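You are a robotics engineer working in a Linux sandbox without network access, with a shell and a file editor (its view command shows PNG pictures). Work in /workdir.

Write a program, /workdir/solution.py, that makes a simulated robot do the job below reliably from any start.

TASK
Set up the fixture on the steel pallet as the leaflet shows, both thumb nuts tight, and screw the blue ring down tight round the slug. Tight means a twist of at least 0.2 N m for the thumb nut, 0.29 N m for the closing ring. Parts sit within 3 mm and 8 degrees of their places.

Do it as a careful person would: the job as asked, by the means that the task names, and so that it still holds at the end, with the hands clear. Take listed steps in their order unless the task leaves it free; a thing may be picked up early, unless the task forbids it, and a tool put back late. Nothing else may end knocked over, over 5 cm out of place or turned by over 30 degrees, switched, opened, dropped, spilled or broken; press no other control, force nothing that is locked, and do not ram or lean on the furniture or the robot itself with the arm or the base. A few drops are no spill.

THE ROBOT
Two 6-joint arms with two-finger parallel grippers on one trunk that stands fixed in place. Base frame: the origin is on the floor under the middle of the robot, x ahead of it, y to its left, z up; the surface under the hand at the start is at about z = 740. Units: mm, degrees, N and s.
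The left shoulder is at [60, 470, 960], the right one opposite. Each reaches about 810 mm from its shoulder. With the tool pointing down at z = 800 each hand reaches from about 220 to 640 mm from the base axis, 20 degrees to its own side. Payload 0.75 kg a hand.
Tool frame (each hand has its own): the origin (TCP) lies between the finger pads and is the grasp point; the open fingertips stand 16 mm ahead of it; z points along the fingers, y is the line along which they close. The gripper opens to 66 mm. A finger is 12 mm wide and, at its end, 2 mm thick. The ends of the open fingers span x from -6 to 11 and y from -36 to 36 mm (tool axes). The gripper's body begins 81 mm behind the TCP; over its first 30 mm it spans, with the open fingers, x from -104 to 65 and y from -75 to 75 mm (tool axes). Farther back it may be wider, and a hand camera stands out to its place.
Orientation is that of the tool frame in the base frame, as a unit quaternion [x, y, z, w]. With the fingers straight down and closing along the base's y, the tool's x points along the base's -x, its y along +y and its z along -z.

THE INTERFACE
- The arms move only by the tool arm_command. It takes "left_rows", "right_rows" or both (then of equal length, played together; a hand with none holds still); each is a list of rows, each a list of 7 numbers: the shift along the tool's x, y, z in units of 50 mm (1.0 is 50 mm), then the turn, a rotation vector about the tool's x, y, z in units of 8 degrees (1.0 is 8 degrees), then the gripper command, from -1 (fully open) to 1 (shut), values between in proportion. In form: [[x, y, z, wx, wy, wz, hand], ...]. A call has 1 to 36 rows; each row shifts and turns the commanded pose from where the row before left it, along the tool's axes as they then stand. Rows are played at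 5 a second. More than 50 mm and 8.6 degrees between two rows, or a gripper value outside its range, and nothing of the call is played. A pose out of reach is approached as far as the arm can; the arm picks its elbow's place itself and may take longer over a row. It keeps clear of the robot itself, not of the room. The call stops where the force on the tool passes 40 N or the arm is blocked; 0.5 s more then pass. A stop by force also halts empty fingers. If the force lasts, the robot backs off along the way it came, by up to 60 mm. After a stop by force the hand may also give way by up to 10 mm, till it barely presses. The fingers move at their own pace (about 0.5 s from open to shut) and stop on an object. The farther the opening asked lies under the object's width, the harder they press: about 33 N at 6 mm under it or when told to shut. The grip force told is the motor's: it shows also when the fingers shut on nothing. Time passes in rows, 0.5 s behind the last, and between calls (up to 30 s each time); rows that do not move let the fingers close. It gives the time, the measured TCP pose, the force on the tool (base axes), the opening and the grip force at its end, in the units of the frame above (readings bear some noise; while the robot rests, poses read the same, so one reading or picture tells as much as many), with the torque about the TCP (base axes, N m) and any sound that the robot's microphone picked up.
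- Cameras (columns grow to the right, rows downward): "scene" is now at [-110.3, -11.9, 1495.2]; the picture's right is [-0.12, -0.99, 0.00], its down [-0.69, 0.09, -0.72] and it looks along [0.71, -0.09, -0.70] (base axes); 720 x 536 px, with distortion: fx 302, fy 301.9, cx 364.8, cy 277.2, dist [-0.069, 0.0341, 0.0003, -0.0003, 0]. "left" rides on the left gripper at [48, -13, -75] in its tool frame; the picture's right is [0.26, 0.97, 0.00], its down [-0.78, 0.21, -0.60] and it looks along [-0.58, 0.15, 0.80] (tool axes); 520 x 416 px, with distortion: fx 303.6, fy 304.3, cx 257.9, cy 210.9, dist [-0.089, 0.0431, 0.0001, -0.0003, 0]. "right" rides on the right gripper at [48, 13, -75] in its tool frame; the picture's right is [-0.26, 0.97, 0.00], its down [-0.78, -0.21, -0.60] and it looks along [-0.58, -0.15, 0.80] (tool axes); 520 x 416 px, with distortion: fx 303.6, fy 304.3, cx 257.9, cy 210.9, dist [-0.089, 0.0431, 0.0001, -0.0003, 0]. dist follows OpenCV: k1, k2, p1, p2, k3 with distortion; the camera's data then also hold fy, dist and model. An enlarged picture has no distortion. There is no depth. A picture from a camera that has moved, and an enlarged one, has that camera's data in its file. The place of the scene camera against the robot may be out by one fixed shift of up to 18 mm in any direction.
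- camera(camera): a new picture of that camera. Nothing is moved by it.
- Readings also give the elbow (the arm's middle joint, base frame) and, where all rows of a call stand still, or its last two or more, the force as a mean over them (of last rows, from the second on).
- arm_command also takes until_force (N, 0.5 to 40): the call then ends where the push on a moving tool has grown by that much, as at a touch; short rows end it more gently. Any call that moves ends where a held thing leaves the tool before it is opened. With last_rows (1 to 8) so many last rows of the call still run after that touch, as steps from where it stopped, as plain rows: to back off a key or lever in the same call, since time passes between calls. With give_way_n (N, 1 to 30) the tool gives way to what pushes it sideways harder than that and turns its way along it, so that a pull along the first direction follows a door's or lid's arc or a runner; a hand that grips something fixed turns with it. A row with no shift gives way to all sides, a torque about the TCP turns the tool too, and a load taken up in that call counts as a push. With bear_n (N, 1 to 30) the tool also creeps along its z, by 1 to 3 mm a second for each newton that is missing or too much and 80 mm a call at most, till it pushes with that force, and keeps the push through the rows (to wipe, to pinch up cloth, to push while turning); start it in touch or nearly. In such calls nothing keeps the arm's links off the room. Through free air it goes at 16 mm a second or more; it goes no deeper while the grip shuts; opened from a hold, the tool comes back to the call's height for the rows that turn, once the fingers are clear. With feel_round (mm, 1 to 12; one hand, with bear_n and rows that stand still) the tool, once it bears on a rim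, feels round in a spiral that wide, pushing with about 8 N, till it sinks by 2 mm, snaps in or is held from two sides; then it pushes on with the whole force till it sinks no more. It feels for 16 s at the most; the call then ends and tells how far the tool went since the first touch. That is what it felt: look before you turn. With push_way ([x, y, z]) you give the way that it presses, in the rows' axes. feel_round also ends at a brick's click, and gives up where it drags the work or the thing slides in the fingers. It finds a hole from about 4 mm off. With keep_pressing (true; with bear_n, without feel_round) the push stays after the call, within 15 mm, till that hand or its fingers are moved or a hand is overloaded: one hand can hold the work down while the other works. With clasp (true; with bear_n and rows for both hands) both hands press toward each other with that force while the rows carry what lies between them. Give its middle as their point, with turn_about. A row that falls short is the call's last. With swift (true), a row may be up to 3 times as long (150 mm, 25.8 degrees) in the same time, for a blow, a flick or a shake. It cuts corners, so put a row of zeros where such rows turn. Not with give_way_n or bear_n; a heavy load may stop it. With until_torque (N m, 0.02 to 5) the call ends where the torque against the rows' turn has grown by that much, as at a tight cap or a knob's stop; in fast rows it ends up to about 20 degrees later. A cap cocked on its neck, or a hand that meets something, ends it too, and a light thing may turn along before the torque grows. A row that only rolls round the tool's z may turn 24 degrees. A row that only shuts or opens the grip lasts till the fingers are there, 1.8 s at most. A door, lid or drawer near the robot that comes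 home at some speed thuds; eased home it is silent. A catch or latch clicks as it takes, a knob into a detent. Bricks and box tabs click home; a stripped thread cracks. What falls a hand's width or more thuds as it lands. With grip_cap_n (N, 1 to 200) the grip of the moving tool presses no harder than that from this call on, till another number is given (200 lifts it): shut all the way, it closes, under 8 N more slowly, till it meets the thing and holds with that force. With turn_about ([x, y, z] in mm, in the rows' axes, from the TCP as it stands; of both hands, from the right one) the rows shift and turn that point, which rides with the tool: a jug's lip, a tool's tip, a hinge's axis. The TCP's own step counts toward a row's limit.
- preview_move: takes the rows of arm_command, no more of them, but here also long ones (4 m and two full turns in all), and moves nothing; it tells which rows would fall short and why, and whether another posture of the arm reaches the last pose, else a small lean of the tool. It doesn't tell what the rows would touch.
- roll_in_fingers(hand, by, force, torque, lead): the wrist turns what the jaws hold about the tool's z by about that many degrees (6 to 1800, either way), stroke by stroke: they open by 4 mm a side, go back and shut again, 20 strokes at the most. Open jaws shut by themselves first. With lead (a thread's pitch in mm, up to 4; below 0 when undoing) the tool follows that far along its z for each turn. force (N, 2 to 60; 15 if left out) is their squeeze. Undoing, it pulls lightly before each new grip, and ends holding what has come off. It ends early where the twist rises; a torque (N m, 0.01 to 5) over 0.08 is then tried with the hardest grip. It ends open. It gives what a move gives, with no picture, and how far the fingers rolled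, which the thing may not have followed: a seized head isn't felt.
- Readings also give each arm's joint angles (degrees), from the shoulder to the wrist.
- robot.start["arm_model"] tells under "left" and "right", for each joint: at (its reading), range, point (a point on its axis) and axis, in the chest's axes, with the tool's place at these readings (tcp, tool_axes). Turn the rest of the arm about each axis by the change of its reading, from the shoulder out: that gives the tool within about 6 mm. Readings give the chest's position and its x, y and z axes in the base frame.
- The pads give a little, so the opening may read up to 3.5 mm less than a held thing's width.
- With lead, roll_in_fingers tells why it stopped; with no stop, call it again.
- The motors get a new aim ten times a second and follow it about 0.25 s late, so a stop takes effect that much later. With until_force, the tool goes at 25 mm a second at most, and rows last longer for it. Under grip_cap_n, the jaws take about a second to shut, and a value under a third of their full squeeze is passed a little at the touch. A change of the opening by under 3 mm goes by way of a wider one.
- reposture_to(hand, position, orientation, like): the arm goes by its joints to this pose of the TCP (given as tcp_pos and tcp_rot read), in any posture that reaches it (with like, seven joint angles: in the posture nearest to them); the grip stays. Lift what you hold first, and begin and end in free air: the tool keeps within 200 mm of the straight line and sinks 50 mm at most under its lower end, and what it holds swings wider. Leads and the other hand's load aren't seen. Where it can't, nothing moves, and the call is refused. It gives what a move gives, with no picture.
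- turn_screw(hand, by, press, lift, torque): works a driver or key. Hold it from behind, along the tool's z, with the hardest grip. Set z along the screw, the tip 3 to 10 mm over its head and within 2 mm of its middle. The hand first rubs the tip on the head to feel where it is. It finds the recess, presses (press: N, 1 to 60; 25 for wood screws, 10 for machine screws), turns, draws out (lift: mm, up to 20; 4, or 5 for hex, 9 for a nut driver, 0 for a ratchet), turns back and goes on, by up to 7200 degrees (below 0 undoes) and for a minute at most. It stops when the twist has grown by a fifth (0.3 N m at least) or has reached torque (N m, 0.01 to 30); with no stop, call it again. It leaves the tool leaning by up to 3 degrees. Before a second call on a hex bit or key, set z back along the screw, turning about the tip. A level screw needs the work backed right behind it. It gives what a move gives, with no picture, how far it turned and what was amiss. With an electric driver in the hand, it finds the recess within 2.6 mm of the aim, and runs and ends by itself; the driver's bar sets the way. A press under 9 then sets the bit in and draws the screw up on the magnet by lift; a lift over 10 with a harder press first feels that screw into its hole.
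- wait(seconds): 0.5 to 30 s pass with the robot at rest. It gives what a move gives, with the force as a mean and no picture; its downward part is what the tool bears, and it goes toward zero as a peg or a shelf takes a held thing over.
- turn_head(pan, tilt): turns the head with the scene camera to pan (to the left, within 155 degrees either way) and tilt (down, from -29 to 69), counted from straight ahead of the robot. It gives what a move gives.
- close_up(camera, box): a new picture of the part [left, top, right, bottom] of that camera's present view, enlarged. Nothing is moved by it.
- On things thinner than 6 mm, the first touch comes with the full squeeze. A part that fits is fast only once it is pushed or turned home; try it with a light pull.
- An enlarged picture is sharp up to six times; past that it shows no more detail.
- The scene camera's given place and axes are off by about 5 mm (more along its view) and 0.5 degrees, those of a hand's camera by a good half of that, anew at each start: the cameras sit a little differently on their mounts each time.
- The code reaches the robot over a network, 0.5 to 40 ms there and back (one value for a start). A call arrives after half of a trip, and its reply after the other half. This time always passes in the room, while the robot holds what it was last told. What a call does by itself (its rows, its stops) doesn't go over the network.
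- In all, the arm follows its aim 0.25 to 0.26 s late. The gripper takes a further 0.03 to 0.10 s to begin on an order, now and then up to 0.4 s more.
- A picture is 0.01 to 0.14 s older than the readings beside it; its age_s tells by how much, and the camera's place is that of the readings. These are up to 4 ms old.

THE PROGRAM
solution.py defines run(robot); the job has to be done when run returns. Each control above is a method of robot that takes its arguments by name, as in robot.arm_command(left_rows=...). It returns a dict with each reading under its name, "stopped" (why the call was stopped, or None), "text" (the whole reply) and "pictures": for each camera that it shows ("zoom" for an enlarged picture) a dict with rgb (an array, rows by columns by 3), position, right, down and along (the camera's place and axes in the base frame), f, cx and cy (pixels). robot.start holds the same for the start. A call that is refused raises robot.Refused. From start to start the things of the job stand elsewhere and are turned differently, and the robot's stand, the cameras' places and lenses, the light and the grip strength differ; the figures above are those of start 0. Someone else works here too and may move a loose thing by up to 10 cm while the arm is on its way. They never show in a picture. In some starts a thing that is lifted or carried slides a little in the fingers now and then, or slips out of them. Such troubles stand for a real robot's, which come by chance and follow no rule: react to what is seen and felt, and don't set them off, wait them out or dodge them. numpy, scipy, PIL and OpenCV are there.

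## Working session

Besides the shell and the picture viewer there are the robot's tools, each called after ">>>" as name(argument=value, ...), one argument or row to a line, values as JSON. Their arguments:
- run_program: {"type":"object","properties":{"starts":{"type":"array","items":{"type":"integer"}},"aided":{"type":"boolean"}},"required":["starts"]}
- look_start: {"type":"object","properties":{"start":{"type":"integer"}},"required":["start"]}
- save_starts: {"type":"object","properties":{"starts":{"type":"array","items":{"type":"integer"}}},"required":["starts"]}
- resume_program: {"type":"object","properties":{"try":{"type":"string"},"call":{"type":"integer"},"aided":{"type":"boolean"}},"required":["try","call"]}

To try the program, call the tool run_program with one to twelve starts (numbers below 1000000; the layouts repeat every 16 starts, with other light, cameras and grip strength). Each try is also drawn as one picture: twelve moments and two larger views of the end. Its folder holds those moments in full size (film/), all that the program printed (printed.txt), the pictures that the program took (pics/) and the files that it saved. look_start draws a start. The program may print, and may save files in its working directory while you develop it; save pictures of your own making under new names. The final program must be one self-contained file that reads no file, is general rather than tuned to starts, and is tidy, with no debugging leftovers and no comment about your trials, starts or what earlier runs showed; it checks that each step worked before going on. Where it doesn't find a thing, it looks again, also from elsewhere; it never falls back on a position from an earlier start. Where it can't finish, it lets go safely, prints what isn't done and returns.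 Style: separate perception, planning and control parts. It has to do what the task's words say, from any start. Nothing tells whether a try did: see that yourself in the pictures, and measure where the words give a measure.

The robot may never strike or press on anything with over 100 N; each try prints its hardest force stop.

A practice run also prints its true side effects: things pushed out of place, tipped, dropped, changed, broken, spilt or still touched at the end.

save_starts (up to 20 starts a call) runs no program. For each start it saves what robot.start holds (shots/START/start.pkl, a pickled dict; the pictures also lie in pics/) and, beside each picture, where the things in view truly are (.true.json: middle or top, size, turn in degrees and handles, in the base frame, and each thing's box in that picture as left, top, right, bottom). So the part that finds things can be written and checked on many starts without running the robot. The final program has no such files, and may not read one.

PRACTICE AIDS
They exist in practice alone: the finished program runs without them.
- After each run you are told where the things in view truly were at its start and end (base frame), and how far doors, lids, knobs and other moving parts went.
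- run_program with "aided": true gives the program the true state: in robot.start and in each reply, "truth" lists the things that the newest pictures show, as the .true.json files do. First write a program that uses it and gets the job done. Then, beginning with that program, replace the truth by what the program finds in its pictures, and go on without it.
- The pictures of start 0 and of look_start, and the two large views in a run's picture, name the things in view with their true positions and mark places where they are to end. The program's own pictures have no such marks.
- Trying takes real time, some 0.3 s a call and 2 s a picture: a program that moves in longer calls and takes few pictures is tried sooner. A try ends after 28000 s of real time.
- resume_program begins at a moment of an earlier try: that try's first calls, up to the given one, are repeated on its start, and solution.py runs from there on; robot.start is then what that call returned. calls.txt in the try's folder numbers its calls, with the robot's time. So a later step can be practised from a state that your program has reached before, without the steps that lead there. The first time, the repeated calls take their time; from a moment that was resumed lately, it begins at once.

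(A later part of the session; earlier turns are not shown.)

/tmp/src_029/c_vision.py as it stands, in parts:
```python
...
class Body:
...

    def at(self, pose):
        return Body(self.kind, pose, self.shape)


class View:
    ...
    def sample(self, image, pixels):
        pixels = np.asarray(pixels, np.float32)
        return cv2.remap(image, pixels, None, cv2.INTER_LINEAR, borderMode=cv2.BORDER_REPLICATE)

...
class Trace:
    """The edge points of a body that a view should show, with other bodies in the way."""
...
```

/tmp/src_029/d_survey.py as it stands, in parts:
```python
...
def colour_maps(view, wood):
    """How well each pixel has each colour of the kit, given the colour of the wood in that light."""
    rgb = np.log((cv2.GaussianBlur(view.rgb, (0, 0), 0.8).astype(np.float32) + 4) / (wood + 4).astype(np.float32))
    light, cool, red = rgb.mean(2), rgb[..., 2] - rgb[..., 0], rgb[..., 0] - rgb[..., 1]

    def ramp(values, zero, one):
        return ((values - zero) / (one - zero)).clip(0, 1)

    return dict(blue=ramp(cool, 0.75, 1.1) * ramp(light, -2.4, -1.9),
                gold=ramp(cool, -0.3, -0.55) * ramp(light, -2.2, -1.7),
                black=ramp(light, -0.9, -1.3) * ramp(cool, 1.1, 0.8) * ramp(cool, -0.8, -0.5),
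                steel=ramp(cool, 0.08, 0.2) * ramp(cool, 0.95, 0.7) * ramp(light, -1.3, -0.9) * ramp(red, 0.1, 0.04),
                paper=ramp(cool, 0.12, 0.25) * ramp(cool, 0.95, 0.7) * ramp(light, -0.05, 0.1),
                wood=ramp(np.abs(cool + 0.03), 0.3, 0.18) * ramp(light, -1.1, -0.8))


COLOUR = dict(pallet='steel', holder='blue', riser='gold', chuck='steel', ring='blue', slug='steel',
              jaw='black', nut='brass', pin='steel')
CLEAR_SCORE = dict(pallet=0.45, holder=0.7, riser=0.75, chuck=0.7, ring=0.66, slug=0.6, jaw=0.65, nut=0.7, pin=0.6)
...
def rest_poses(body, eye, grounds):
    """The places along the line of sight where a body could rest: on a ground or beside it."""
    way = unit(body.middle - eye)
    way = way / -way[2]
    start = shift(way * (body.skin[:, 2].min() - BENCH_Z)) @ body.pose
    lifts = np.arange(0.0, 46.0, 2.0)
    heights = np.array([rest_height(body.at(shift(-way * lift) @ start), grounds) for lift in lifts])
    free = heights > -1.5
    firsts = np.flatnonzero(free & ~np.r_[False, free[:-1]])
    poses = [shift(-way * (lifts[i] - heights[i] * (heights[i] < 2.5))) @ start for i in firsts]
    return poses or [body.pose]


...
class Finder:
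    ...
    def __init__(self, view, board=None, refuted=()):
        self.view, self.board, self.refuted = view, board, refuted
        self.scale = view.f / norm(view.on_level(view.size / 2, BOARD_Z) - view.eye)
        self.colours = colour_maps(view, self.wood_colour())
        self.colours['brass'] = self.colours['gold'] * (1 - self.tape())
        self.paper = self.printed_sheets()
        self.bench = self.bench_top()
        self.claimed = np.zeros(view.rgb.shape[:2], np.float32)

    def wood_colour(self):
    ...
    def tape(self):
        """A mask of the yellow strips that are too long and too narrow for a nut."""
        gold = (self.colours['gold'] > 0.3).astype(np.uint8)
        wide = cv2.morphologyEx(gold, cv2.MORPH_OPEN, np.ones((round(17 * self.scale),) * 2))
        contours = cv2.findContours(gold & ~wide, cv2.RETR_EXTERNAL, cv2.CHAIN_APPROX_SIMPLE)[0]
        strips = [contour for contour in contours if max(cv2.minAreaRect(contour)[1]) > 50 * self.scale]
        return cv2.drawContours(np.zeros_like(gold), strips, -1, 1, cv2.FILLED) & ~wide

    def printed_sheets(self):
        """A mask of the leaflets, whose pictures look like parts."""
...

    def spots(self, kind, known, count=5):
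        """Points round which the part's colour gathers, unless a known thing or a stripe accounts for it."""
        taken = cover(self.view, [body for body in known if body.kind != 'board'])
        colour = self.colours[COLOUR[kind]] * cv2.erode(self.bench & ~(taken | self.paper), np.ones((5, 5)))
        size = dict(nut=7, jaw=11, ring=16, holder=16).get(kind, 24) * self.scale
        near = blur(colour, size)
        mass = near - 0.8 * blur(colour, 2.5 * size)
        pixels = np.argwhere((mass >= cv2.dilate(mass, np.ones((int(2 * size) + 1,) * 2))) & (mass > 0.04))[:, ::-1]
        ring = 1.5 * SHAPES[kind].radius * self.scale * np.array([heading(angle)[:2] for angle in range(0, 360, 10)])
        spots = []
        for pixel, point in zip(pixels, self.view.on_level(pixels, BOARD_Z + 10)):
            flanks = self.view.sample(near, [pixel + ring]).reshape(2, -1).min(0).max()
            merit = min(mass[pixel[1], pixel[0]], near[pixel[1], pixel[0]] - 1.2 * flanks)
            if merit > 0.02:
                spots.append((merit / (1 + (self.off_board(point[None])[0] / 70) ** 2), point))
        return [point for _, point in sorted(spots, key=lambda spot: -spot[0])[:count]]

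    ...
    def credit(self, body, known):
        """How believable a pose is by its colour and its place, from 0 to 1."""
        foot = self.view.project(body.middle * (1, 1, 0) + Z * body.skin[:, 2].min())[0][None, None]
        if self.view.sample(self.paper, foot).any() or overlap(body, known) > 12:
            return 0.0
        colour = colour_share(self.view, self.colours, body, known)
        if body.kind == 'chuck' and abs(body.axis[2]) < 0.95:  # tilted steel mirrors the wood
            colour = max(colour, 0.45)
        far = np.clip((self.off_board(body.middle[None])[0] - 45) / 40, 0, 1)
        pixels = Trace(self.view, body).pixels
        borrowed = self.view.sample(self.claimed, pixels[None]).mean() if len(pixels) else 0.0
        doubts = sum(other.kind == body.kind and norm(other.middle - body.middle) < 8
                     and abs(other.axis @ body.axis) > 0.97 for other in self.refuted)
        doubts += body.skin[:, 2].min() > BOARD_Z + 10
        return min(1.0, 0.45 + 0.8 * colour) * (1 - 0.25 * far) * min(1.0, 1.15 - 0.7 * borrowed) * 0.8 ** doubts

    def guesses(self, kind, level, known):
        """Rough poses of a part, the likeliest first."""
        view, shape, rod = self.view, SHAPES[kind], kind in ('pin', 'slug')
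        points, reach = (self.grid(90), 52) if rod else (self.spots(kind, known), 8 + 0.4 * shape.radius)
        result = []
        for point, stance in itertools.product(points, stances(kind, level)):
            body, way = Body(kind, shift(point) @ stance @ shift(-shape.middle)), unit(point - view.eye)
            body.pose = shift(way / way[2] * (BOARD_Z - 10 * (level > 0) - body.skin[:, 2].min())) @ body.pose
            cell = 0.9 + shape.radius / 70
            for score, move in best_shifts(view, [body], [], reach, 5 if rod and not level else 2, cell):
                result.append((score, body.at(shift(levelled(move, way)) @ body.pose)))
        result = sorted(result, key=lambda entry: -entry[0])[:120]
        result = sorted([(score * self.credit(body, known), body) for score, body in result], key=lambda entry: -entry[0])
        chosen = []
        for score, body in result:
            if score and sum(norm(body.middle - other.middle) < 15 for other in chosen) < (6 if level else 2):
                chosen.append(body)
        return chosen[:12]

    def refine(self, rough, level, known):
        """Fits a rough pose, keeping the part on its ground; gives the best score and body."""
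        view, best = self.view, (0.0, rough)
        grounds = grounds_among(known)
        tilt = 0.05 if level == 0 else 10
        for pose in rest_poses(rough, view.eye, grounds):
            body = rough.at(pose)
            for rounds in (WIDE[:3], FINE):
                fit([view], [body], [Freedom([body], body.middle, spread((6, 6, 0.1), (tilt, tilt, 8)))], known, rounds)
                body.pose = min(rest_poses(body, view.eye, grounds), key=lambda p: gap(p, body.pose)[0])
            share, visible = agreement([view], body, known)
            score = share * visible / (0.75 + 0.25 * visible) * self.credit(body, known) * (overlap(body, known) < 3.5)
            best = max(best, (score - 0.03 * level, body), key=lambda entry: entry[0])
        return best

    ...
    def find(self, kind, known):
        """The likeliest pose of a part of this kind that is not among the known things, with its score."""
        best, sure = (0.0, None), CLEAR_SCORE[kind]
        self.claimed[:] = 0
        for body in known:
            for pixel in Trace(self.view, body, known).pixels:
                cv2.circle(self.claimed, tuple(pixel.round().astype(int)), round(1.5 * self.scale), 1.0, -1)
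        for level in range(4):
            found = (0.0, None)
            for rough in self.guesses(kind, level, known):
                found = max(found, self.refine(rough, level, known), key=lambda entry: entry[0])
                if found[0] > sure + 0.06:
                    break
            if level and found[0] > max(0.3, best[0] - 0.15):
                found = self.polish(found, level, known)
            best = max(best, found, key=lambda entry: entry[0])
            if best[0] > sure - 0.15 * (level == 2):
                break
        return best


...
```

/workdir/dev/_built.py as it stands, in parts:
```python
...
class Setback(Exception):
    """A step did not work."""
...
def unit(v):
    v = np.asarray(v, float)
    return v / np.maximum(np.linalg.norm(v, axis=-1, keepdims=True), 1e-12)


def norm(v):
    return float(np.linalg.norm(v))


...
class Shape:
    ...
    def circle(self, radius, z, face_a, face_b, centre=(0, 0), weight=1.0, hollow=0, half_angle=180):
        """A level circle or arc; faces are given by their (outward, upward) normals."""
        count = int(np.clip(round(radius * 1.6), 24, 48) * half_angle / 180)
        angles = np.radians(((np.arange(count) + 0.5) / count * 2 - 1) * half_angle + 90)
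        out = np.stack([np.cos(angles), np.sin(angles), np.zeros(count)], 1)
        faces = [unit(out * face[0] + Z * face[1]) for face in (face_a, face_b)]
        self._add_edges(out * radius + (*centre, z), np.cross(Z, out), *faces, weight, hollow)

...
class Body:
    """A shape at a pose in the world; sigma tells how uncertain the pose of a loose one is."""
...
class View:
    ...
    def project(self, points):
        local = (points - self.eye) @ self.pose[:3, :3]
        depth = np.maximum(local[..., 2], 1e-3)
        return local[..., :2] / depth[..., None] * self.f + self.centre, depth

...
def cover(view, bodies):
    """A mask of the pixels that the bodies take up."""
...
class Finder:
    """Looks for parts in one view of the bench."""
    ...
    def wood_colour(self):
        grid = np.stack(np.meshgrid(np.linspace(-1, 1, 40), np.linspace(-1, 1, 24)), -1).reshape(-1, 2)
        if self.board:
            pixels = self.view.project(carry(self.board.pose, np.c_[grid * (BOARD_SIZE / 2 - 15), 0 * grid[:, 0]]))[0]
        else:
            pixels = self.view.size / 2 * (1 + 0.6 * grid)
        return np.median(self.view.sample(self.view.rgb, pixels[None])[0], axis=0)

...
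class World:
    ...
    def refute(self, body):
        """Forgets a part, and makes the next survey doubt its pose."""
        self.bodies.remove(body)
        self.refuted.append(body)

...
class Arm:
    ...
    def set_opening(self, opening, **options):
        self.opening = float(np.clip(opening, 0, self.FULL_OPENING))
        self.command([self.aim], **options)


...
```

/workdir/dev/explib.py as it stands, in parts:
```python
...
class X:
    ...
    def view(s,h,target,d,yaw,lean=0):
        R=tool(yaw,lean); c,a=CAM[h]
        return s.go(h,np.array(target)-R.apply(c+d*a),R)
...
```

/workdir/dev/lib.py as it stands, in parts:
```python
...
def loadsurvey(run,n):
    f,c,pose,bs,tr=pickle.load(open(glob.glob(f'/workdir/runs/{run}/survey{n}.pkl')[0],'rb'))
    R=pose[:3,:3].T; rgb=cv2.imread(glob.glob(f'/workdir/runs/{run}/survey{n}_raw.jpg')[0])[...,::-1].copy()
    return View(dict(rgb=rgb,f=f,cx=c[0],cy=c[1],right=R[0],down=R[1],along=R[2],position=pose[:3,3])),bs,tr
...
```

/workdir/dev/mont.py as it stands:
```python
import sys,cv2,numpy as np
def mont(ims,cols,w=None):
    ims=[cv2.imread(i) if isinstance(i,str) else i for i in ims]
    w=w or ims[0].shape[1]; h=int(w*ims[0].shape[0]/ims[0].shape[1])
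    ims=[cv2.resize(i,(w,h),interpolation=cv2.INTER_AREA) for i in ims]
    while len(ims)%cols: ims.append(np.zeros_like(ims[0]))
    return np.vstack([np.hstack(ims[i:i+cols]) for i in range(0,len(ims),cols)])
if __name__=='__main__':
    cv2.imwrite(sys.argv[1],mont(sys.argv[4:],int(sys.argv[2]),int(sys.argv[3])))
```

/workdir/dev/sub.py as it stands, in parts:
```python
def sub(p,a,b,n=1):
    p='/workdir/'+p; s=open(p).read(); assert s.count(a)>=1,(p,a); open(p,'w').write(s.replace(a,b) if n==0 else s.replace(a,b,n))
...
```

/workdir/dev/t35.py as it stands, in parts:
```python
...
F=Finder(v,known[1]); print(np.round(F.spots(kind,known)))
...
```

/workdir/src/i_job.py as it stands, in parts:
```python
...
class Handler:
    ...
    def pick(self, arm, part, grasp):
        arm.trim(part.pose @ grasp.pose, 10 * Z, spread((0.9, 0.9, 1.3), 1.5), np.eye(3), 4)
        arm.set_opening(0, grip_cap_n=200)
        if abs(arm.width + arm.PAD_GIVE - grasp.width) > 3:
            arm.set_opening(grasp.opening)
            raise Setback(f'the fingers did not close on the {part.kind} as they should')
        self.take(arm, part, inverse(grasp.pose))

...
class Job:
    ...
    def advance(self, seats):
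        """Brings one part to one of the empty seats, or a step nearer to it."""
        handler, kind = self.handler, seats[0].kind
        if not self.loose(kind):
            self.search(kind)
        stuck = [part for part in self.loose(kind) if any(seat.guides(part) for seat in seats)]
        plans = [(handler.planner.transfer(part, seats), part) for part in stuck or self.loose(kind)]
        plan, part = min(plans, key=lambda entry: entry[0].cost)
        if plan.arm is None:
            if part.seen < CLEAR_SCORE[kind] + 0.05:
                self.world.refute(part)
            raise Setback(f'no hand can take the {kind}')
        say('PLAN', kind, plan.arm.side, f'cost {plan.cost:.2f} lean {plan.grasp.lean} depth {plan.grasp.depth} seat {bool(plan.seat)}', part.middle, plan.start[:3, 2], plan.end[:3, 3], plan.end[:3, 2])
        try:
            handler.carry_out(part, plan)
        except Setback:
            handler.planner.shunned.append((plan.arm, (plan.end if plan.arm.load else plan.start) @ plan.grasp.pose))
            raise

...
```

```bash
cd /workdir; python3 dev/sum.py 030 | grep -v tilts; grep -n "DROP jaw" -A8 runs/030_start65/log.txt | cut -c1-200;  grep -n "DROP jaw" -A30 runs/030_start76/log.txt | cut -c1-200; cat dev/t32.py
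```

```text
== 030_start65
pin DROP [the pin slipped out of the fingers] pin. pin. riser DROP [the riser slipped out of the fingers] riser. chuck. nut DROP [the nut slipped out of the fingers] nut. T1.00 nut. T1.00 jaw DROP [the jaw slipped out of the fingers] jaw. [no hand can take the jaw] [no hand can take the jaw] [no hand can take the jaw] [no hand can take the jaw] [no hand can take the jaw] [no hand can take the jaw] [no hand can take the jaw] [no hand can take the jaw] [no hand can take the jaw] [no hand can take the jaw] FAILED
== 030_start71
pin DROP [the pin slipped out of the fingers] pin. pin. riser. chuck DROP [the chuck slipped out of the fingers] chuck. nut DROP [the nut slipped out of the fingers] nut. T1.00 nut. T1.00 jaw DROP [the jaw slipped out of the fingers] jaw. jaw. slug DROP [the slug slipped out of the fingers] slug. ring DROP [the ring slipped out of the fingers] ring. T1.00
== 030_start73
pin DROP [the pin slipped out of the fingers] pin.. pin.. riser DROP [the riser slipped out of the fingers] riser. chuck DROP [the chuck slipped out of the fingers] chuck. nut. T1.00 nut. T1.00 jaw DROP [the jaw slipped out of the fingers] jaw. jaw> jaw> jaw. slug. ring DROP [the ring slipped out of the fingers] ring. T1.00
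== 030_start74
pin. pin. riser DROP [the riser slipped out of the fingers] riser. chuck DROP [the chuck slipped out of the fingers] chuck.. nut DROP [the nut slipped out of the fingers] nut. T1.00 nut.... nut. T1.00 jaw. jaw. slug. ring> ring. T1.00
== 030_start75
pin DROP [the pin slipped out of the fingers] pin. pin> pin. riser DROP [the riser slipped out of the fingers] riser [the riser is not where it was] riser. chuck. nut. T1.00 nut.... T1.00 jaw. jaw. slug. ring. T1.00
== 030_start76
pin. pin. riser. chuck DROP [the chuck body has turned too far in the fingers] [the chuck slipped out of the fingers] chuck. nut DROP [the nut slipped out of the fingers] nut [the nut is not where it was] nut. T1.00 nut. T1.00 jaw DROP [the jaw slipped out of the fingers] jaw. jaw [the jaw is not where it was] jaw> [the jaw is not where it was] jaw [the jaw is not where it was] [no hand can take the jaw] jaw> [the jaw is not where it was] jaw [the jaw is not where it was] jaw> [the jaw is not where it was] jaw [the jaw is not where it was] [no hand can take the jaw] jaw> [the jaw is not where it was] FAILED
== 030_start78
pin DROP [the pin slipped out of the fingers] pin. pin.. riser DROP [the riser slipped out of the fingers] riser. chuck DROP [the chuck slipped out of the fingers] chuck. nut DROP [the nut slipped out of the fingers] nut.. T1.00 nut> nut> [the nut slipped out of the fingers] nut nut> nut> nut.. T1.00 jaw> DROP [the jaw slipped out of the fingers] jaw> jaw. jaw> jaw. slug. ring DROP [the ring slipped out of the fingers] ring [the ring slipped out of the fingers] ring> ring. T1.00
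== 030_start79
pin. pin. riser> riser DROP [the riser slipped out of the fingers] [the riser is nowhere to be seen] [the riser is nowhere to be seen] [the riser is nowhere to be seen] [the riser is nowhere to be seen] [the riser is nowhere to be seen] [the riser is nowhere to be seen] [the riser is nowhere to be seen] [the riser is nowhere to be seen] [the riser is nowhere to be seen] [the riser is nowhere to be seen] FAILED
86:DROP jaw [ 451.43 -154.81  831.92]
87-SETBACK the jaw slipped out of the fingers
88-SURVEY5 c263 5s pallet0.92 holder0.96 ring0.75 slug0.74 jaw0.85 jaw0.93![ 2 -2  5]t85/90 missing []
89-PLAN jaw right cost 1.97 lean 15 depth 7 seat True [ 441.67 -120.5   777.  ] [-0. -0.  1.] [440.67  13.23 806.  ] [-0. -0.  1.]
90-   look39 c266 t356 r d [-0.2 -0.4 -0.1  0.   0.1  0. ] q0.77 jaw0.84 jaw0.64![ 1 -1  4]t86/90 0.6s
91-   look40 c269 t359 r d [ 0.2 -0.2  0.1  0.   0.  -0. ] q0.87 jaw0.87 jaw0.85![ 1 -2  4]t86/90 0.3s
92-   look41 c275 t371 r d [-0.5  1.6  0.1  0.2 -0.1  0. ] q0.71 chuck0.85 jaw0.87 hold [-0.5 -0.1  0.1 -0.3  0.2  0.3] 1.3s
93-   look42 c279 t374 r d [ 0.1 -0.1  0.  -0.  -0.  -0. ] q0.72 pallet0.77 chuck0.85 jaw0.90 hold [-0.1  0.   0.1 -0.1 -0.   0.1] 1.2s
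94-   enter jaw miss 0.9 from 2.3 to -9.9 [ 0.67 -0.9 ] [ 6.3  7.6 -1.1]
89:DROP jaw [408.39 -61.81 859.97]
90-SETBACK the jaw slipped out of the fingers
91-SURVEY5 c280 10s pallet0.89 holder0.94 ring0.79 slug0.76 jaw0.81 jaw0.83![ 22  -4 -27]t0/0 missing []
92-PLAN jaw right cost 0.44 lean 0 depth 7 seat True [ 396.11 -189.54  777.  ] [-0.  0.  1.] [396.61 -54.82 806.  ] [-0. -0.  1.]
93-   look42 c283 t367 r d [-0.  -0.3  0.2  0.1  0.1  0. ] q0.81 jaw0.87 0.5s
94-   look43 c286 t370 r d [-0.1 -0.1 -0.   0.   0.   0. ] q0.86 jaw0.90 0.3s
95-   look44 c292 t377 r d [-0.2  0.5 -0.6 -0.  -0.1 -0.1] q0.81 chuck0.85 jaw0.86 hold [-0.   0.  -0.1 -0.4 -0.  -0.3] 1.3s
96-   look45 c296 t380 r d [ 0.1 -0.1  0.1 -0.  -0.   0. ] q0.81 pallet0.80 chuck0.83 jaw0.82 hold [-0.   0.   0.1 -0.   0.  -0.1] 1.2s
97-   enter jaw miss 0.9 from 4.5 to -6.2 [1.72 0.76] [ 5.8  7.1 -0.4]
98-   sink jaw 1.2 [1.74 1.31] [-0.1 -0.3  2.9]
99-   look46 c304 t391 r d [ 0.1  0.1  0.   0.  -0.   0. ] q0.76 pallet0.84 riser0.89 chuck0.83 jaw0.76 1.2s
100-   gauge -0.3 [1.36 0.95] 0.4 0.76
101-PLAN jaw right cost 1.24 lean 0 depth 7 seat True [ 440.64 -110.22  798.71] [0. 0. 1.] [396.78 -54.87 806.  ] [-0. -0.  1.]
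102-   look47 c307 t400 r d [ 1.2 -0.6  0.7 -0.1 -0.2 -0.1] q0.69 jaw0.38![ 20  -9 -27]t0/0 0.8s
103-SETBACK the jaw is not where it was
104-SURVEY6 c315 11s pallet0.89 holder0.94 ring0.79 slug0.74 jaw0.55![ 40  -8 -45]t162/0 missing []
105-PLAN jaw right cost 24.03 lean 150 depth 7 seat False [ 461.33 -110.44  780.97] [ 0.3  -0.08 -0.95] [374.77  90.77 796.  ] [ 0.  0. -1.]
106-   look48 c319 t436 r d [ 0.8  0.8  0.5 -0.  -0.   0.3] q0.52 jaw0.35![ 40  -9 -45]t161/0 3.2s
107-SETBACK the jaw is not where it was
108-SURVEY7 c327 11s pallet0.89 holder0.94 ring0.79 slug0.73 jaw0.64![ 40  -7 -49]t0/0 missing []
109-PLAN jaw right cost 0.96 lean 0 depth 7 seat True [ 461.83 -109.22  777.  ] [-0. -0.  1.] [396.62 -54.88 806.  ] [-0. -0.  1.]
110-   look49 c330 t469 r d [-0.8 -0.5 -1.6 -0.4  0.1 -0.3] q0.54 jaw0.19![ 40  -7 -49]t0/0 1.2s
111-SETBACK the jaw is not where it was
112-SURVEY8 c338 11s pallet0.89 holder0.94 ring0.79 slug0.73 jaw0.58![ 47  -3 -43]t39/0 missing []
113-SETBACK no hand can take the jaw
114-SURVEY9 c344 10s pallet0.89 holder0.94 ring0.79 slug0.73 jaw0.70![ 50 -12 -45]t139/0 missing []
115-PLAN jaw right cost 22.96 lean 150 depth 0 seat False [ 471.58 -114.18  780.39] [ 0.65 -0.01 -0.76] [374.77  90.77 796.  ] [ 0.  0. -1.]
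116-   look50 c348 t514 r d [-0.1 -0.6  0.5  0.2  0.1  0. ] q0.61 jaw0.21![ 50 -12 -45]t141/0 2.3s
117-SETBACK the jaw is not where it was
118-SURVEY10 c356 9s pallet0.89 holder0.94 ring0.79 slug0.73 jaw0.82![ 22  -4 -27]t0/0 missing []
119-PLAN jaw right cost 1.22 lean 0 depth 7 seat True [ 443.47 -106.18  798.7 ] [ 0. -0.  1.] [396.61 -54.91 806.  ] [-0. -0.  1.]
from lib import *
def rebuild(run,kind,n=None):
    job=loadck(f'{run}/ck_{kind}_*.pkl'); w=job.world
    n=n or len(glob.glob(f'/workdir/runs/{run}/survey*_raw.jpg'))
    view,bs,tr=loadsurvey(run,n)
    w.pallet.pose=bs[0][1]; w.bodies=w.bodies[:2]
    for k,p,l in bs[2:]:
        b=Body(k,p); w.bodies.append(b)
        if l: w.put(b,1.5)
    w.terrain=Terrain(Finder(view,w.board),w.bodies)
    return job,[g for g in job.groups if g[0].kind==kind][0]
if __name__=='__main__':
  for s,kind in ((38,'chuck'),(40,'riser'),(42,'riser')):
    job,seats=rebuild(f'026_start{s}',kind); P=job.handler.planner; part=job.loose(kind)[0]
    rows=[]
    for arm in job.link.arms:
        for g in GRASPS[kind]+SLIDING_GRASPS[kind]:
            for sp in SYMMETRIES[kind]:
                t=part.pose@sp@g.pose
                lean=angle_between(t[:3,2],-Z)
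                if lean<55:
                    rows.append((float(P.strain(arm,t,18,kind)),float(P.strain(arm,t,18)),P.room(t,g.opening,part),arm.side,g.lean,g.depth,lean,float(arm.chain.slack(arm.calibration.bare(t))),float(arm.chain.burden(arm.chain.solve(t))),arm.chain.solve(t).round()))
    print(s,len(rows))
    for r in sorted(rows,key=lambda r:(not np.isfinite(r[1]),-r[2]))[:8]: print('  ',*[f'{x:.2f}' if isinstance(x,float) else x for x in r])
    t0=time.time(); print(desc(P.transfer(part,seats)),time.time()-t0)
```

```bash
cd /workdir && cat src/b_models.py && python3 - <<'E'
import cv2,numpy as np,pickle,glob
ims=[]
for run,n,pt in (('030_start65',6,(477,-159,766)),('030_start76',5,(425,-97,825)),('030_start79',3,(420,5,791))):
    f,c,pose,bs,tr=pickle.load(open(f'runs/{run}/survey{n}.pkl','rb'))
    l=(np.array(pt)-pose[:3,3])@pose[:3,:3]; u,v=(l[:2]/l[2]*f+c).astype(int)
    r=75 if '79' not in run else 150
    ims.append(np.vstack([cv2.resize(cv2.imread(f'runs/{run}/survey{n}{s}.jpg')[v-r:v+r,u-r:u+r],(420,420),interpolation=cv2.INTER_CUBIC) for s in ('_raw','')]))
    print(run,[ (t['name'],t['centre'],t['tilt'],t.get('size')) for t in tr if ('jaw' in t['name'] and '79' not in run) or ('riser' in t['name'] and '79' in run)][-2:])
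cv2.imwrite('v/a.png',np.hstack(ims))
E
```

```text
# The kit. A part's origin is the middle of its foot and its z points up; a jaw's origin lies
# on the axis of its bore, with its back toward y.
BENCH_Z, BOARD_THICKNESS = 740.0, 18.0
BOARD_Z = BENCH_Z + BOARD_THICKNESS
BOARD_SIZE = np.array([539.0, 299.0])
PALLET_TOP, STUD_TOP, STUD_X, PIN_X = 22.0, 69.2, 62.0, 38.0
RISER_TOP, FLANGE_TOP, BOSS_TOP = 14.0, 12.0, 36.0
PIN_DEPTH, BORE_DEPTH, RING_Z = 16.0, 24.0, 60.0
HEIGHT = dict(pin=40.0, slug=58.0, nut=17.0, ring=30.0, jaw=38.0, riser=RISER_TOP, chuck=BOSS_TOP)
ROUND_KINDS, PLATES = ('pin', 'slug', 'nut', 'ring'), ('riser', 'chuck')
UP, DOWN, OUT, IN = (0, 1), (0, -1), (1, 0), (-1, 0)


def drill(shape, z, holes, face=UP):
    for (x, radius), sign in itertools.product(holes, (-1, 1)):
        shape.circle(radius, z, face, face, centre=(sign * x, 0), weight=1.5)


def make_pallet():
    shape = Shape()
    shape.slab(169.8, 99.8, 0, PALLET_TOP - 0.3)
    drill(shape, PALLET_TOP, [(PIN_X, 5.25)])
    for x in (-STUD_X, STUD_X):
        shape.tube(4.0, PALLET_TOP, STUD_TOP, centre=(x, 0), bevel=1.0)
        shape.barrel(3.85, PALLET_TOP + 1, STUD_TOP - 2, (x, 0), 0.6)
        shape.circle(3.0, STUD_TOP, UP, (1, 1), (x, 0), 0.6)
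    return shape


def make_plate(thickness):
    shape = Shape()
    shape.slab(149.7, 55.8, 0.2, thickness - 0.1)
    for z, face in ((thickness - 0.1, UP), (0.2, DOWN)):
        drill(shape, z, [(PIN_X, 5.43), (STUD_X, 4.78)], face)
    return shape


def make_chuck():
    shape = make_plate(FLANGE_TOP)
    shape.tube(23.0, FLANGE_TOP, BOSS_TOP, 18.5, bevel=1.3)
    shape.barrel(23.0, FLANGE_TOP + 8, BOSS_TOP - 2, weight=0.5)
    shape.circle(21.85, BOSS_TOP, UP, (1, 1), weight=0.8)
    shape.circle(19.65, BOSS_TOP, UP, (-1, 1), weight=0.6)
    shape.circle(18.45, BOSS_TOP - 1.2, IN, (-1, 1), weight=0.8)
    shape.circle(22.7, FLANGE_TOP, UP, OUT, weight=0.5, hollow=1)
    return shape


def make_rod(radius, length, chamfer, depth):
    shape = Shape()
    shape.tube(radius, 0, length, bevel=chamfer + 0.2)
    shape.skin = np.vstack([shape.skin, np.outer(np.arange(6, length - 4, 7), Z)])
    shape.barrel(radius, depth, length - depth, weight=0.7)
    for end, face, sign in ((length, UP, 1), (0, DOWN, -1)):
        shape.circle(radius - chamfer, end, face, (1, sign))
        shape.circle(radius, end - sign * depth, OUT, (1, sign), weight=0.7)
    return shape


def make_nut():
    shape = Shape()
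    shape.tube(13.0, 5.0, 17.0, 4.3, bevel=1.0)
    shape.tube(8.0, 0.0, 7.0, 4.3, bevel=1.0)
    shape.barrel(12.9, 6.0, 15.5)
    shape.barrel(8.0, 0.5, 4.5, weight=0.5)
    shape.circle(12.25, 17.0, UP, (1, 1))
    shape.circle(12.9, 5.7, DOWN, OUT)
    shape.circle(7.95, 0.4, DOWN, OUT, weight=0.7)
    for end, face, sign in ((17.0, UP, 1), (0.0, DOWN, -1)):
        shape.circle(5.04, end, face, (-1, sign))
        shape.circle(4.3, end - sign * 0.9, (-1, sign), (-1, sign), weight=0.7)
    return shape


def make_ring():
    shape = Shape()
    shape.tube(29.0, 0.0, 26.0, 23.3, bevel=1.3)
    shape.tube(27.0, 24.0, 30.0, 14.1, bevel=1.3)
    shape.barrel(29.0, 2.0, 24.0)
    shape.circle(25.85, 30.0, UP, (1, 1))
    shape.circle(14.8, 30.0, UP, (-1, 1))
    shape.circle(14.1, 29.0, IN, (-1, 1), weight=0.6)
    shape.circle(28.5, 0.5, OUT, DOWN)
    shape.circle(24.0, 0.0, DOWN, DOWN)
    return shape


def make_jaw():
    outer, inner, cut, top = 18.1, 13.0, 2.0, 38.0
    shape = Shape()
    shape.tube(outer, 0, top, inner, bevel=0.8, cut=cut)
    shape.barrel(outer, 1, top - 1, half_angle=83)
    for end, face, sign, bore in ((top, UP, 1, 14.55), (0.0, DOWN, -1, inner)):
        shape.circle(outer, end - sign * 0.7, OUT, (1, sign), half_angle=83)
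        shape.circle(outer - 0.75, end, face, (1, sign), half_angle=83, weight=0.3)
        shape.circle(bore, end, face, (-1, max(sign, 0)), half_angle=81)
    shape.circle(inner, top - 1.5, IN, (-1, 1), half_angle=81, weight=0.7)
    for sign in (-1, 1):
        far, near = (sign * np.sqrt(radius ** 2 - cut ** 2) for radius in (outer, inner))
        shape.line((far, cut, 1), (far, cut, top - 1), -Y, sign * X, step=2)
        shape.line((near, cut, 1), (near, cut, top - 2), -Y, -sign * X, 0.4, step=2)
        shape.line((near, cut, 0), (far - 0.7 * sign, cut, 0), -Y, -Z, step=1.5)
        shape.line((near + 1.5 * sign, cut, top), (far - 0.7 * sign, cut, top), -Y, Z, step=1.5)
    return shape


def make_board():
    shape = Shape()
    shape.slab(*BOARD_SIZE, -BOARD_THICKNESS, -0.5, 0.3, step=10)
    shape.deck = 0.0
    return shape


def make_holder():
    shape = Shape()
    shape.slab(79.8, 27.8, 0, 19.8)
    drill(shape, 19.8, [(23.0, 5.5)])
    return shape


def make_finger(side):
    """One finger in the tool's frame when the gripper is shut."""
    def section(z):
        back = 16.0 - z
        wide, inner, outer = 5.05 + 0.308 * back, 0.065 * back, 0.3 + 0.262 * back
        return [np.array([2.55 + a * (wide - c), side * b, z])
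                for a in (1, -1) for b, c in ((inner, 0), (outer, 0.06 * back))]

    shape, tip, waist = Shape(), section(16.0), section(-24.0)
    shape.hull(tip + section(-40.0), bevel=1.0, step=3)
    shape.hull(section(-36.0) + [(x, side * y, z) for x in (-22, 27) for y in (7.5, 30) for z in (-50, -81)], step=8)
    shape.line(tip[0], waist[0], -side * Y, unit((1, 0, 0.3)), step=1.5)
    shape.line(tip[2], waist[2], -side * Y, unit((-1, 0, 0.3)), step=1.5)
    shape.line(tip[1], waist[1], unit((0, side, 0.3)), unit((1, 0, 0.3)), step=1.5)
    shape.line(tip[0], tip[2], -side * Y, Z, 2.0, step=1.0)
    return shape


def make_palm():
    """The gripper's body with its cameras."""
    shape = Shape()
    shape.box((-28, -92, -125), (40, 92, -81), 12)
    shape.box((-110, -30, -175), (30, 30, -102), 12)
    shape.box((46, -30, -105), (70, 30, -68), 8)
    return shape


def trunk_distance(points):
    """How far points are from the robot's platform and the pedestals of its arms."""
    x, y, z = points.T
    return np.minimum(np.maximum(x - 180, z - 842), np.maximum(np.hypot(x - 60, np.abs(y) - 470) - 130, z - 1000))


SHAPES = dict(pallet=make_pallet(), riser=make_plate(RISER_TOP), chuck=make_chuck(), nut=make_nut(),
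              pin=make_rod(5.0, 40.0, 1.25, 1.4), slug=make_rod(12.5, 58.0, 1.4, 1.7), ring=make_ring(),
              jaw=make_jaw(), board=make_board(), holder=make_holder(), palm=make_palm())
FINGERS = {side: make_finger(side) for side in (-1, 1)}
030_start65 [('soft jaw', [442.0, 0.0, 825.0], 0, [36.0, 16.0, 38.0]), ('soft jaw', [477.0, -159.0, 766.0], 90, [36.0, 16.0, 38.0])]
030_start76 [('soft jaw', [400.0, -185.0, 777.0], 0, [36.0, 16.0, 38.0]), ('soft jaw', [422.0, -101.0, 825.0], 0, [36.0, 16.0, 38.0])]
030_start79 [('riser plate', [398.0, 5.0, 791.0], 19, [150.0, 56.0, 14.0]), ('riser plate', [398.0, 5.0, 791.0], 19, [150.0, 56.0, 14.0])]
```

View /workdir/v/a.png

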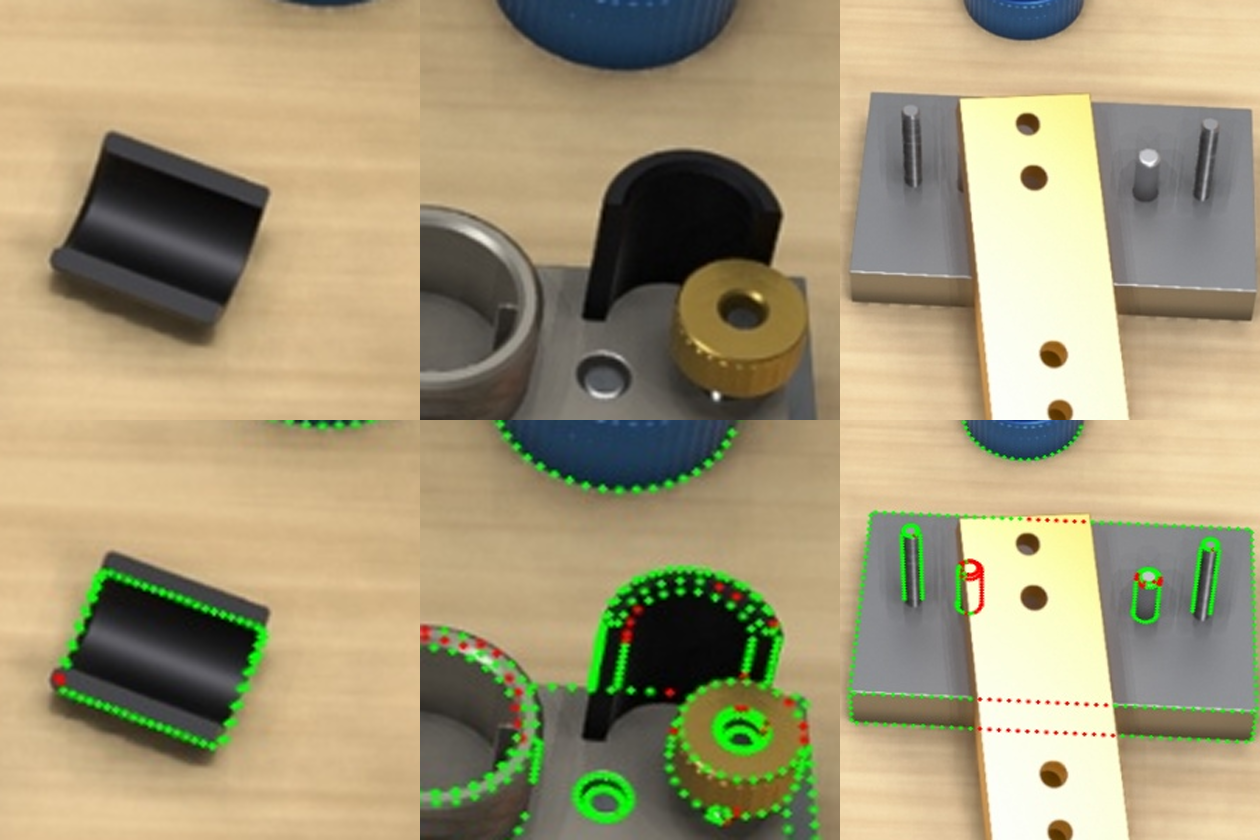

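```bash
cd /workdir/dev && cat t35.py; cat > t41.py <<'E'
from lib import *
v,bs,tr=loadsurvey('030_start79',3); board=Body('board',bs[1][1]); F=Finder(v,board); wood=F.wood_colour(); print(wood)
rgb=np.log((cv2.GaussianBlur(v.rgb,(0,0),0.8).astype(np.float32)+4)/(wood+4))
off=bs[0][1][:3,3]-(450,0,758)
for x in (330,350,380,410,440,460):
    u,w=v.project(np.array([x,5,791+(x-398)*.34+7])+off)[0].astype(int); c=rgb[w,u]; print(x,v.rgb[w,u],'light %.2f cool %.2f red %.2f'%(c.mean(),c[2]-c[0],c[0]-c[1]),{k:round(float(m[w,u]),1) for k,m in F.colours.items()})
# brightest wood / paper stats across runs
for f in sorted(glob.glob('/workdir/runs/0[23][7-90]*/survey1_raw.jpg')):
    run=f.split('/')[-2]; v,bs,tr=loadsurvey(run,1); board=Body('board',bs[1][1]); F=Finder(v,board); wood=F.wood_colour()
    rgb=np.log((cv2.GaussianBlur(v.rgb,(0,0),0.8).astype(np.float32)+4)/(wood+4)); light=rgb.mean(2); cool=rgb[...,2]-rgb[...,0]; bg=rgb[...,2]-rgb[...,1]
    m=(F.bench>0)&(F.paper==0)&(cover(v,[Body(k,p) for k,p,l in bs if k!='board'])==0)&(F.colours['wood']>.5); p=(F.paper>0)&(light>0)
    print(run,wood,'wood light',np.percentile(light[m],[50,99,99.9]),'paper light',np.percentile(light[p],[50,99]) if p.any() else '','b-g',np.percentile(bg[p],[1,50]) if p.any() else '')
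E
python3 t41.py
```

```text
from lib import *
run,n,kind=sys.argv[1],int(sys.argv[2]),sys.argv[3]; at=np.array(eval(sys.argv[4]),float)
v,bs,tr=loadsurvey(run,n); known=[Body(k,p) for k,p,l in bs if not (k==kind and l and (abs(p[2,2])<.999 or norm(p[:2,3]-at[:2])<40))]
F=Finder(v,known[1]); print(np.round(F.spots(kind,known)))
for level in range(3):
    G=F.guesses(kind,level,known)
    for g in G:
        sc,b=F.refine(g,level,known)
        print(level,g.middle.round(),g.axis,'->',f'{sc:.2f}',b.middle.round(),b.axis,np.round(agreement([v],b,known),2),f'{F.credit(b,known):.2f}') if norm(g.middle-at)<50 or sc>0.4 else 0
g=np.dstack([F.colours[COLOUR[kind]]*255]*3).astype(np.uint8); im=v.rgb[...,::-1].copy()
for p in F.spots(kind,known): cv2.circle(im,tuple(v.project(p)[0].astype(int)),25,(0,0,255),2)
cv2.imwrite('/workdir/v/a.png',cv2.resize(np.vstack([im,g]),None,fx=.6,fy=.6,interpolation=cv2.INTER_AREA))
[229. 202. 160.]
330 [252 255 246] light 0.25 cool 0.32 red -0.13 {'blue': 0.0, 'gold': 0.0, 'black': 0.0, 'steel': 1.0, 'paper': 1.0, 'wood': 0.0, 'brass': 0.0}
350 [253 254 240] light 0.24 cool 0.30 red -0.13 {'blue': 0.0, 'gold': 0.0, 'black': 0.0, 'steel': 1.0, 'paper': 1.0, 'wood': 0.0, 'brass': 0.0}
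380 [251 253 229] light 0.22 cool 0.26 red -0.13 {'blue': 0.0, 'gold': 0.0, 'black': 0.0, 'steel': 1.0, 'paper': 1.0, 'wood': 0.1, 'brass': 0.0}
410 [252 253 213] light 0.20 cool 0.19 red -0.13 {'blue': 0.0, 'gold': 0.0, 'black': 0.0, 'steel': 0.9, 'paper': 0.5, 'wood': 0.7, 'brass': 0.0}
440 [253 254 188] light 0.16 cool 0.05 red -0.13 {'blue': 0.0, 'gold': 0.0, 'black': 0.0, 'steel': 0.0, 'paper': 0.0, 'wood': 1.0, 'brass': 0.0}
460 [252 251 161] light 0.10 cool -0.09 red -0.12 {'blue': 0.0, 'gold': 0.0, 'black': 0.0, 'steel': 0.0, 'paper': 0.0, 'wood': 1.0, 'brass': 0.0}
027_start49 [181.5 155.  113.5] wood light [-0.14  0.15  0.17] paper light [0.3  0.33] b-g [0.16 0.19]
027_start52 [187.  162.5 121. ] wood light [-0.14  0.12  0.14] paper light [0.28 0.31] b-g [0.16 0.21]
027_start56 [182.  151.  111.5] wood light [-0.15  0.12  0.14] paper light [0.26 0.3 ] b-g [0.17 0.2 ]
027_start57 [190. 176. 138.] wood light [-0.18  0.11  0.13] paper light [0.24 0.28] b-g [0.19 0.22]
027_start58 [206.5 185.  141. ] wood light [-0.18  0.1   0.11] paper light [0.22 0.24] b-g [0.18 0.2 ]
027_start61 [217. 185. 139.] wood light [-0.14  0.13  0.15] paper light [0.27 0.29] b-g [0.16 0.2 ]
027_start62 [183. 166. 135.] wood light [-0.15  0.13  0.15] paper light [0.27 0.31] b-g [0.15 0.19]
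027_start63 [170. 146. 107.] wood light [-0.11  0.14  0.16] paper light [0.3  0.33] b-g [0.21 0.23]
029_start64 [199. 172. 128.] wood light [-0.14  0.13  0.14] paper light [0.28 0.31] b-g [0.17 0.2 ]
029_start66 [166.  147.5 113. ] wood light [-0.1   0.13  0.15] paper light [0.31 0.35] b-g [0.16 0.2 ]
029_start67 [219. 186. 145.] wood light [-0.15  0.12  0.15] paper light [0.29 0.31] b-g [0.16 0.2 ]
029_start68 [178. 162. 128.] wood light [-0.13  0.12  0.14] paper light [0.26 0.29] b-g [0.18 0.21]
029_start69 [204. 170. 132.] wood light [-0.13  0.14  0.16] paper light [0.27 0.28] b-g [0.16 0.19]
029_start70 [177.  156.5 113. ] wood light [-0.17  0.11  0.13] paper light [0.22 0.26] b-g [0.18 0.22]
029_start72 [185. 147. 104.] wood light [-0.15  0.12  0.13] paper light [0.26 0.29] b-g [0.19 0.22]
029_start77 [196. 166. 119.] wood light [-0.18  0.12  0.14] paper light [0.23 0.26] b-g [0.17 0.2 ]
030_start65 [195. 169. 132.] wood light [-0.13  0.15  0.17] paper light [0.3  0.34] b-g [0.15 0.18]
030_start71 [185. 163. 125.] wood light [-0.18  0.11  0.12] paper light [0.2  0.23] b-g [0.17 0.2 ]
030_start73 [202. 174. 134.] wood light [-0.13  0.12  0.14] paper light [0.26 0.28] b-g [0.18 0.2 ]
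030_start74 [184. 161. 117.] wood light [-0.14  0.12  0.14] paper light [0.28 0.3 ] b-g [0.19 0.22]
030_start75 [197. 165. 121.] wood light [-0.12  0.13  0.15] paper light [0.25 0.28] b-g [0.17 0.21]
030_start76 [178. 156. 120.] wood light [-0.15  0.11  0.12] paper light [0.25 0.28] b-g [0.18 0.21]
030_start78 [227.  194.  138.5] wood light [-0.18  0.11  0.13] paper light [0.22 0.25] b-g [0.17 0.21]
030_start79 [224. 196. 156.] wood light [-0.15  0.11  0.12] paper light [0.23 0.25] b-g [0.18 0.2 ]
```

```bash
cd /workdir && (cd dev; (python3 t36.py 0 2 024 025 026 027 030 > /tmp/r0a.txt 2>&1 &) ; (python3 t36.py 1 2 024 025 026 027 030 > /tmp/r0b.txt 2>&1 &)) ; sleep 5; python3 - <<'E'
import sys; sys.path.insert(0,'dev')
from sub import *
f='src/d_survey.py'
sub(f,'''COLOUR = dict(pallet='steel', holder='blue', riser='gold',''','''COLOUR = dict(pallet='steel', holder='blue', riser='anodised',''')
sub(f,'''    rgb = np.log((cv2.GaussianBlur(view.rgb, (0, 0), 0.8).astype(np.float32) + 4) / (wood + 4).astype(np.float32))
''','''    smooth = cv2.GaussianBlur(view.rgb, (0, 0), 0.8).astype(np.float32)
    rgb = np.log((smooth + 4) / (wood + 4).astype(np.float32))
''')
sub(f,'''                black=ramp(''','''                glare=ramp(smooth[..., 1], 236, 248) * ramp(light, 0.02, 0.08),
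                black=ramp(''')
sub(f,'''        self.colours['brass'] = self.colours['gold'] * (1 - self.tape())
        self.paper = self.printed_sheets()
''','''        self.paper = self.printed_sheets()
        self.colours['anodised'] = np.maximum(self.colours['gold'], self.colours['glare'] * (1 - self.paper))
        self.colours['brass'] = self.colours['anodised'] * (1 - self.tape())
''')
sub(f,'''np.arange(0.0, 46.0, 2.0)''','''np.arange(0.0, 72.0, 2.0)''')
sub(f,'''        self.claimed = np.zeros(view.rgb.shape[:2], np.float32)
''','''        self.claimed, self.taken = np.zeros(view.rgb.shape[:2], np.float32), None
''')
sub(f,'''    def spots(self, kind, known, count=5):
        """Points round which the part's colour gathers, unless a known thing or a stripe accounts for it."""
        taken = cover(self.view, [body for body in known if body.kind != 'board'])
        colour = self.colours[COLOUR[kind]] * cv2.erode(self.bench & ~(taken | self.paper), np.ones((5, 5)))
''','''    def mark(self, known):
        """Marks the edges and the areas that known things account for."""
        self.taken = cover(self.view, [body for body in known if body.kind != 'board']) | self.paper
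        self.claimed[:] = 0
        for body in known:
            for pixel in Trace(self.view, body, known).pixels:
                cv2.circle(self.claimed, tuple(pixel.round().astype(int)), round(1.5 * self.scale), 1.0, -1)

    def spots(self, kind, count=5):
        """Points round which the part's colour gathers, unless a known thing or a stripe accounts for it."""
        colour = self.colours[COLOUR[kind]] * cv2.erode(self.bench & ~self.taken, np.ones((5, 5)))
''')
sub(f,'''self.spots(kind, known)''','''self.spots(kind)''')
sub(f,'''        self.claimed[:] = 0
        for body in known:
            for pixel in Trace(self.view, body, known).pixels:
                cv2.circle(self.claimed, tuple(pixel.round().astype(int)), round(1.5 * self.scale), 1.0, -1)
        for level in range(4):''','''        self.mark(known)
        for level in range(4):''')
sub(f,'''        self.claimed, self.taken = np.zeros(view.rgb.shape[:2], np.float32), None
''','''        self.claimed, self.taken = np.zeros(view.rgb.shape[:2], np.float32), self.paper
''')
sub(f,'''        doubts = sum(other.kind == body.kind and norm(other.middle - body.middle) < 8
                     and abs(other.axis @ body.axis) > 0.97 for other in self.refuted)
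''','''        doubts = sum(body.resembles(other) for other in self.refuted)
''')
sub(f,'''    def guesses(self, kind, level, known):''','''    def spill(self, body):
        """How much of a part's colour lies just outside its outline, with nothing known to account for it."""
        if COLOUR[body.kind] == 'steel':
            return 0.0
        hull = cv2.convexHull(self.view.project(body.skin)[0].astype(np.float32))[:, 0]
        hull = np.vstack([hull, hull[:1]])
        along = np.cumsum(np.r_[0, np.linalg.norm(np.diff(hull, axis=0), axis=1)])
        rim = np.stack([np.interp(np.linspace(0, along[-1], 48, endpoint=False), along, axis) for axis in hull.T], 1)
        rim += 3 * self.scale * unit(np.roll(rim, -1, 0) - np.roll(rim, 1, 0))[:, ::-1] * (1, -1)
        return float((self.view.sample(self.colours[COLOUR[body.kind]], [rim]) * (1 - self.view.sample(self.taken, [rim]))).mean())

    def guesses(self, kind, level, known):''')
sub(f,'''            best = max(best, (score - 0.03 * level, body), key=lambda entry: entry[0])''','''            best = max(best, (score * min(1.0, 1.05 - self.spill(body)) - 0.03 * level, body), key=lambda entry: entry[0])''')
sub('src/c_vision.py','''    def at(self, pose):''','''    def resembles(self, other):
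        """Whether another body is of the same kind and lies much the same way at much the same place."""
        turns = np.abs((self.pose[:3, :3] * other.pose[:3, :3]).sum(0))[2 * (self.kind in ROUND_KINDS):]
        return other.kind == self.kind and norm(other.middle - self.middle) < 8 and turns.min() > 0.96

    def at(self, pose):''')
sub('src/i_job.py','''            if part.seen < CLEAR_SCORE[kind] + 0.05:
                self.world.refute(part)
''','''            self.world.refute(part)
''')
sub('src/i_job.py','''            arm.set_opening(grasp.opening)
            raise Setback(f'the fingers did not close on the {part.kind}''','''            arm.set_opening(grasp.opening)
            self.world.refute(part)
            raise Setback(f'the fingers did not close on the {part.kind}''')
sub('dev/t35.py','F=Finder(v,known[1]); print(np.round(F.spots(kind,known)))','F=Finder(v,known[1]); F.mark(known); print(np.round(F.spots(kind)))')
sub('dev/t35.py','F.spots(kind,known)','F.spots(kind)')
sub('dev/t35.py',"f'{F.credit(b,known):.2f}')","f'{F.credit(b,known):.2f} spill {F.spill(b):.2f}')")
sub('dev/t35.py',"range(3)","range(4)")
E
cd dev; python3 t35.py 030_start65 6 jaw 470,-145,766 | sort -k1,1 -s | awk '$0~/->/' | sort -t'>' -k2 -r | head -8;  python3 t35.py 030_start76 5 jaw 430,-105,810 | awk '$0~/->/'| sort -t'>' -k2 -r | head -4; python3 t35.py 030_start79 3 riser 398,5,791 | awk '$0~/->/'| sort -t'>' -k2 -r | head -5
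```

```text
1 [ 486. -155.  756.] [0.5  0.87 0.  ] -> 0.70 [ 475. -149.  772.] [0.33 0.94 0.09] [0.93 1.  ] 0.78 spill 0.00
1 [ 481. -152.  756.] [0.5  0.87 0.  ] -> 0.58 [ 469. -147.  771.] [0.35 0.94 0.08] [0.9 1. ] 0.81 spill 0.21
1 [ 486. -152.  756.] [0.26 0.97 0.  ] -> 0.49 [ 472. -148.  771.] [0.33 0.94 0.1 ] [0.87 1.  ] 0.68 spill 0.17
1 [ 486. -152.  756.] [-0.26 -0.97  0.  ] -> 0.49 [ 472. -148.  770.] [-0.33 -0.94 -0.09] [0.87 1.  ] 0.67 spill 0.17
2 [ 478. -150.  758.] [0.26 0.97 0.  ] -> 0.49 [ 467. -147.  769.] [0.34 0.94 0.07] [0.63 1.  ] 0.87 spill 0.03
2 [ 478. -150.  758.] [-0.26 -0.97  0.  ] -> 0.48 [ 467. -147.  769.] [-0.34 -0.94 -0.08] [0.62 1.  ] 0.87 spill 0.03
2 [ 476. -152.  758.] [0.5  0.87 0.  ] -> 0.46 [ 467. -148.  768.] [ 0.42  0.91 -0.01] [0.56 1.  ] 0.93 spill 0.03
1 [ 471. -145.  756.] [0.5  0.87 0.  ] -> 0.44 [ 462. -144.  767.] [0.38 0.93 0.04] [0.59 1.  ] 0.80 spill 0.02
0 [ 460. -111.  777.] [0. 0. 1.] -> 0.54 [ 419. -105.  825.] [-0. -0.  1.] [0.79 0.82] 0.80 spill 0.00
0 [ 458. -113.  777.] [0. 0. 1.] -> 0.54 [ 419. -105.  825.] [-0. -0.  1.] [0.79 0.82] 0.80 spill 0.00
2 [ 468. -111.  767.] [ 0.  0. -1.] -> 0.48 [ 418. -105.  825.] [-0.  0. -1.] [0.78 0.83] 0.80 spill 0.00
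2 [ 466. -115.  767.] [ 0. -0. -1.] -> 0.48 [ 418. -105.  825.] [-0.  0. -1.] [0.78 0.83] 0.80 spill 0.00
1 [375.   4. 770.] [-0.2  -0.04  0.98] -> 0.39 [361.   5. 792.] [-0.3  -0.21  0.93] [0.42 1.  ] 1.00 spill 0.00
3 [383.   7. 789.] [-0.46 -0.07  0.88] -> 0.37 [376.   8. 804.] [-0.42 -0.27  0.86] [0.46 1.  ] 1.00 spill 0.00
2 [383.  27. 776.] [-0.17  0.98  0.  ] -> 0.36 [363.  25. 807.] [-0.14  0.99 -0.06] [0.61 1.  ] 0.80 spill 0.19
3 [366.   2. 784.] [-0.28  0.39  0.88] -> 0.36 [361.   2. 793.] [-0.35  0.31  0.88] [0.45 1.  ] 1.00 spill 0.02
1 [394.   7. 770.] [-0.2  -0.04  0.98] -> 0.34 [380.   7. 789.] [-0.26 -0.17  0.95] [0.37 1.  ] 1.00 spill 0.00
```

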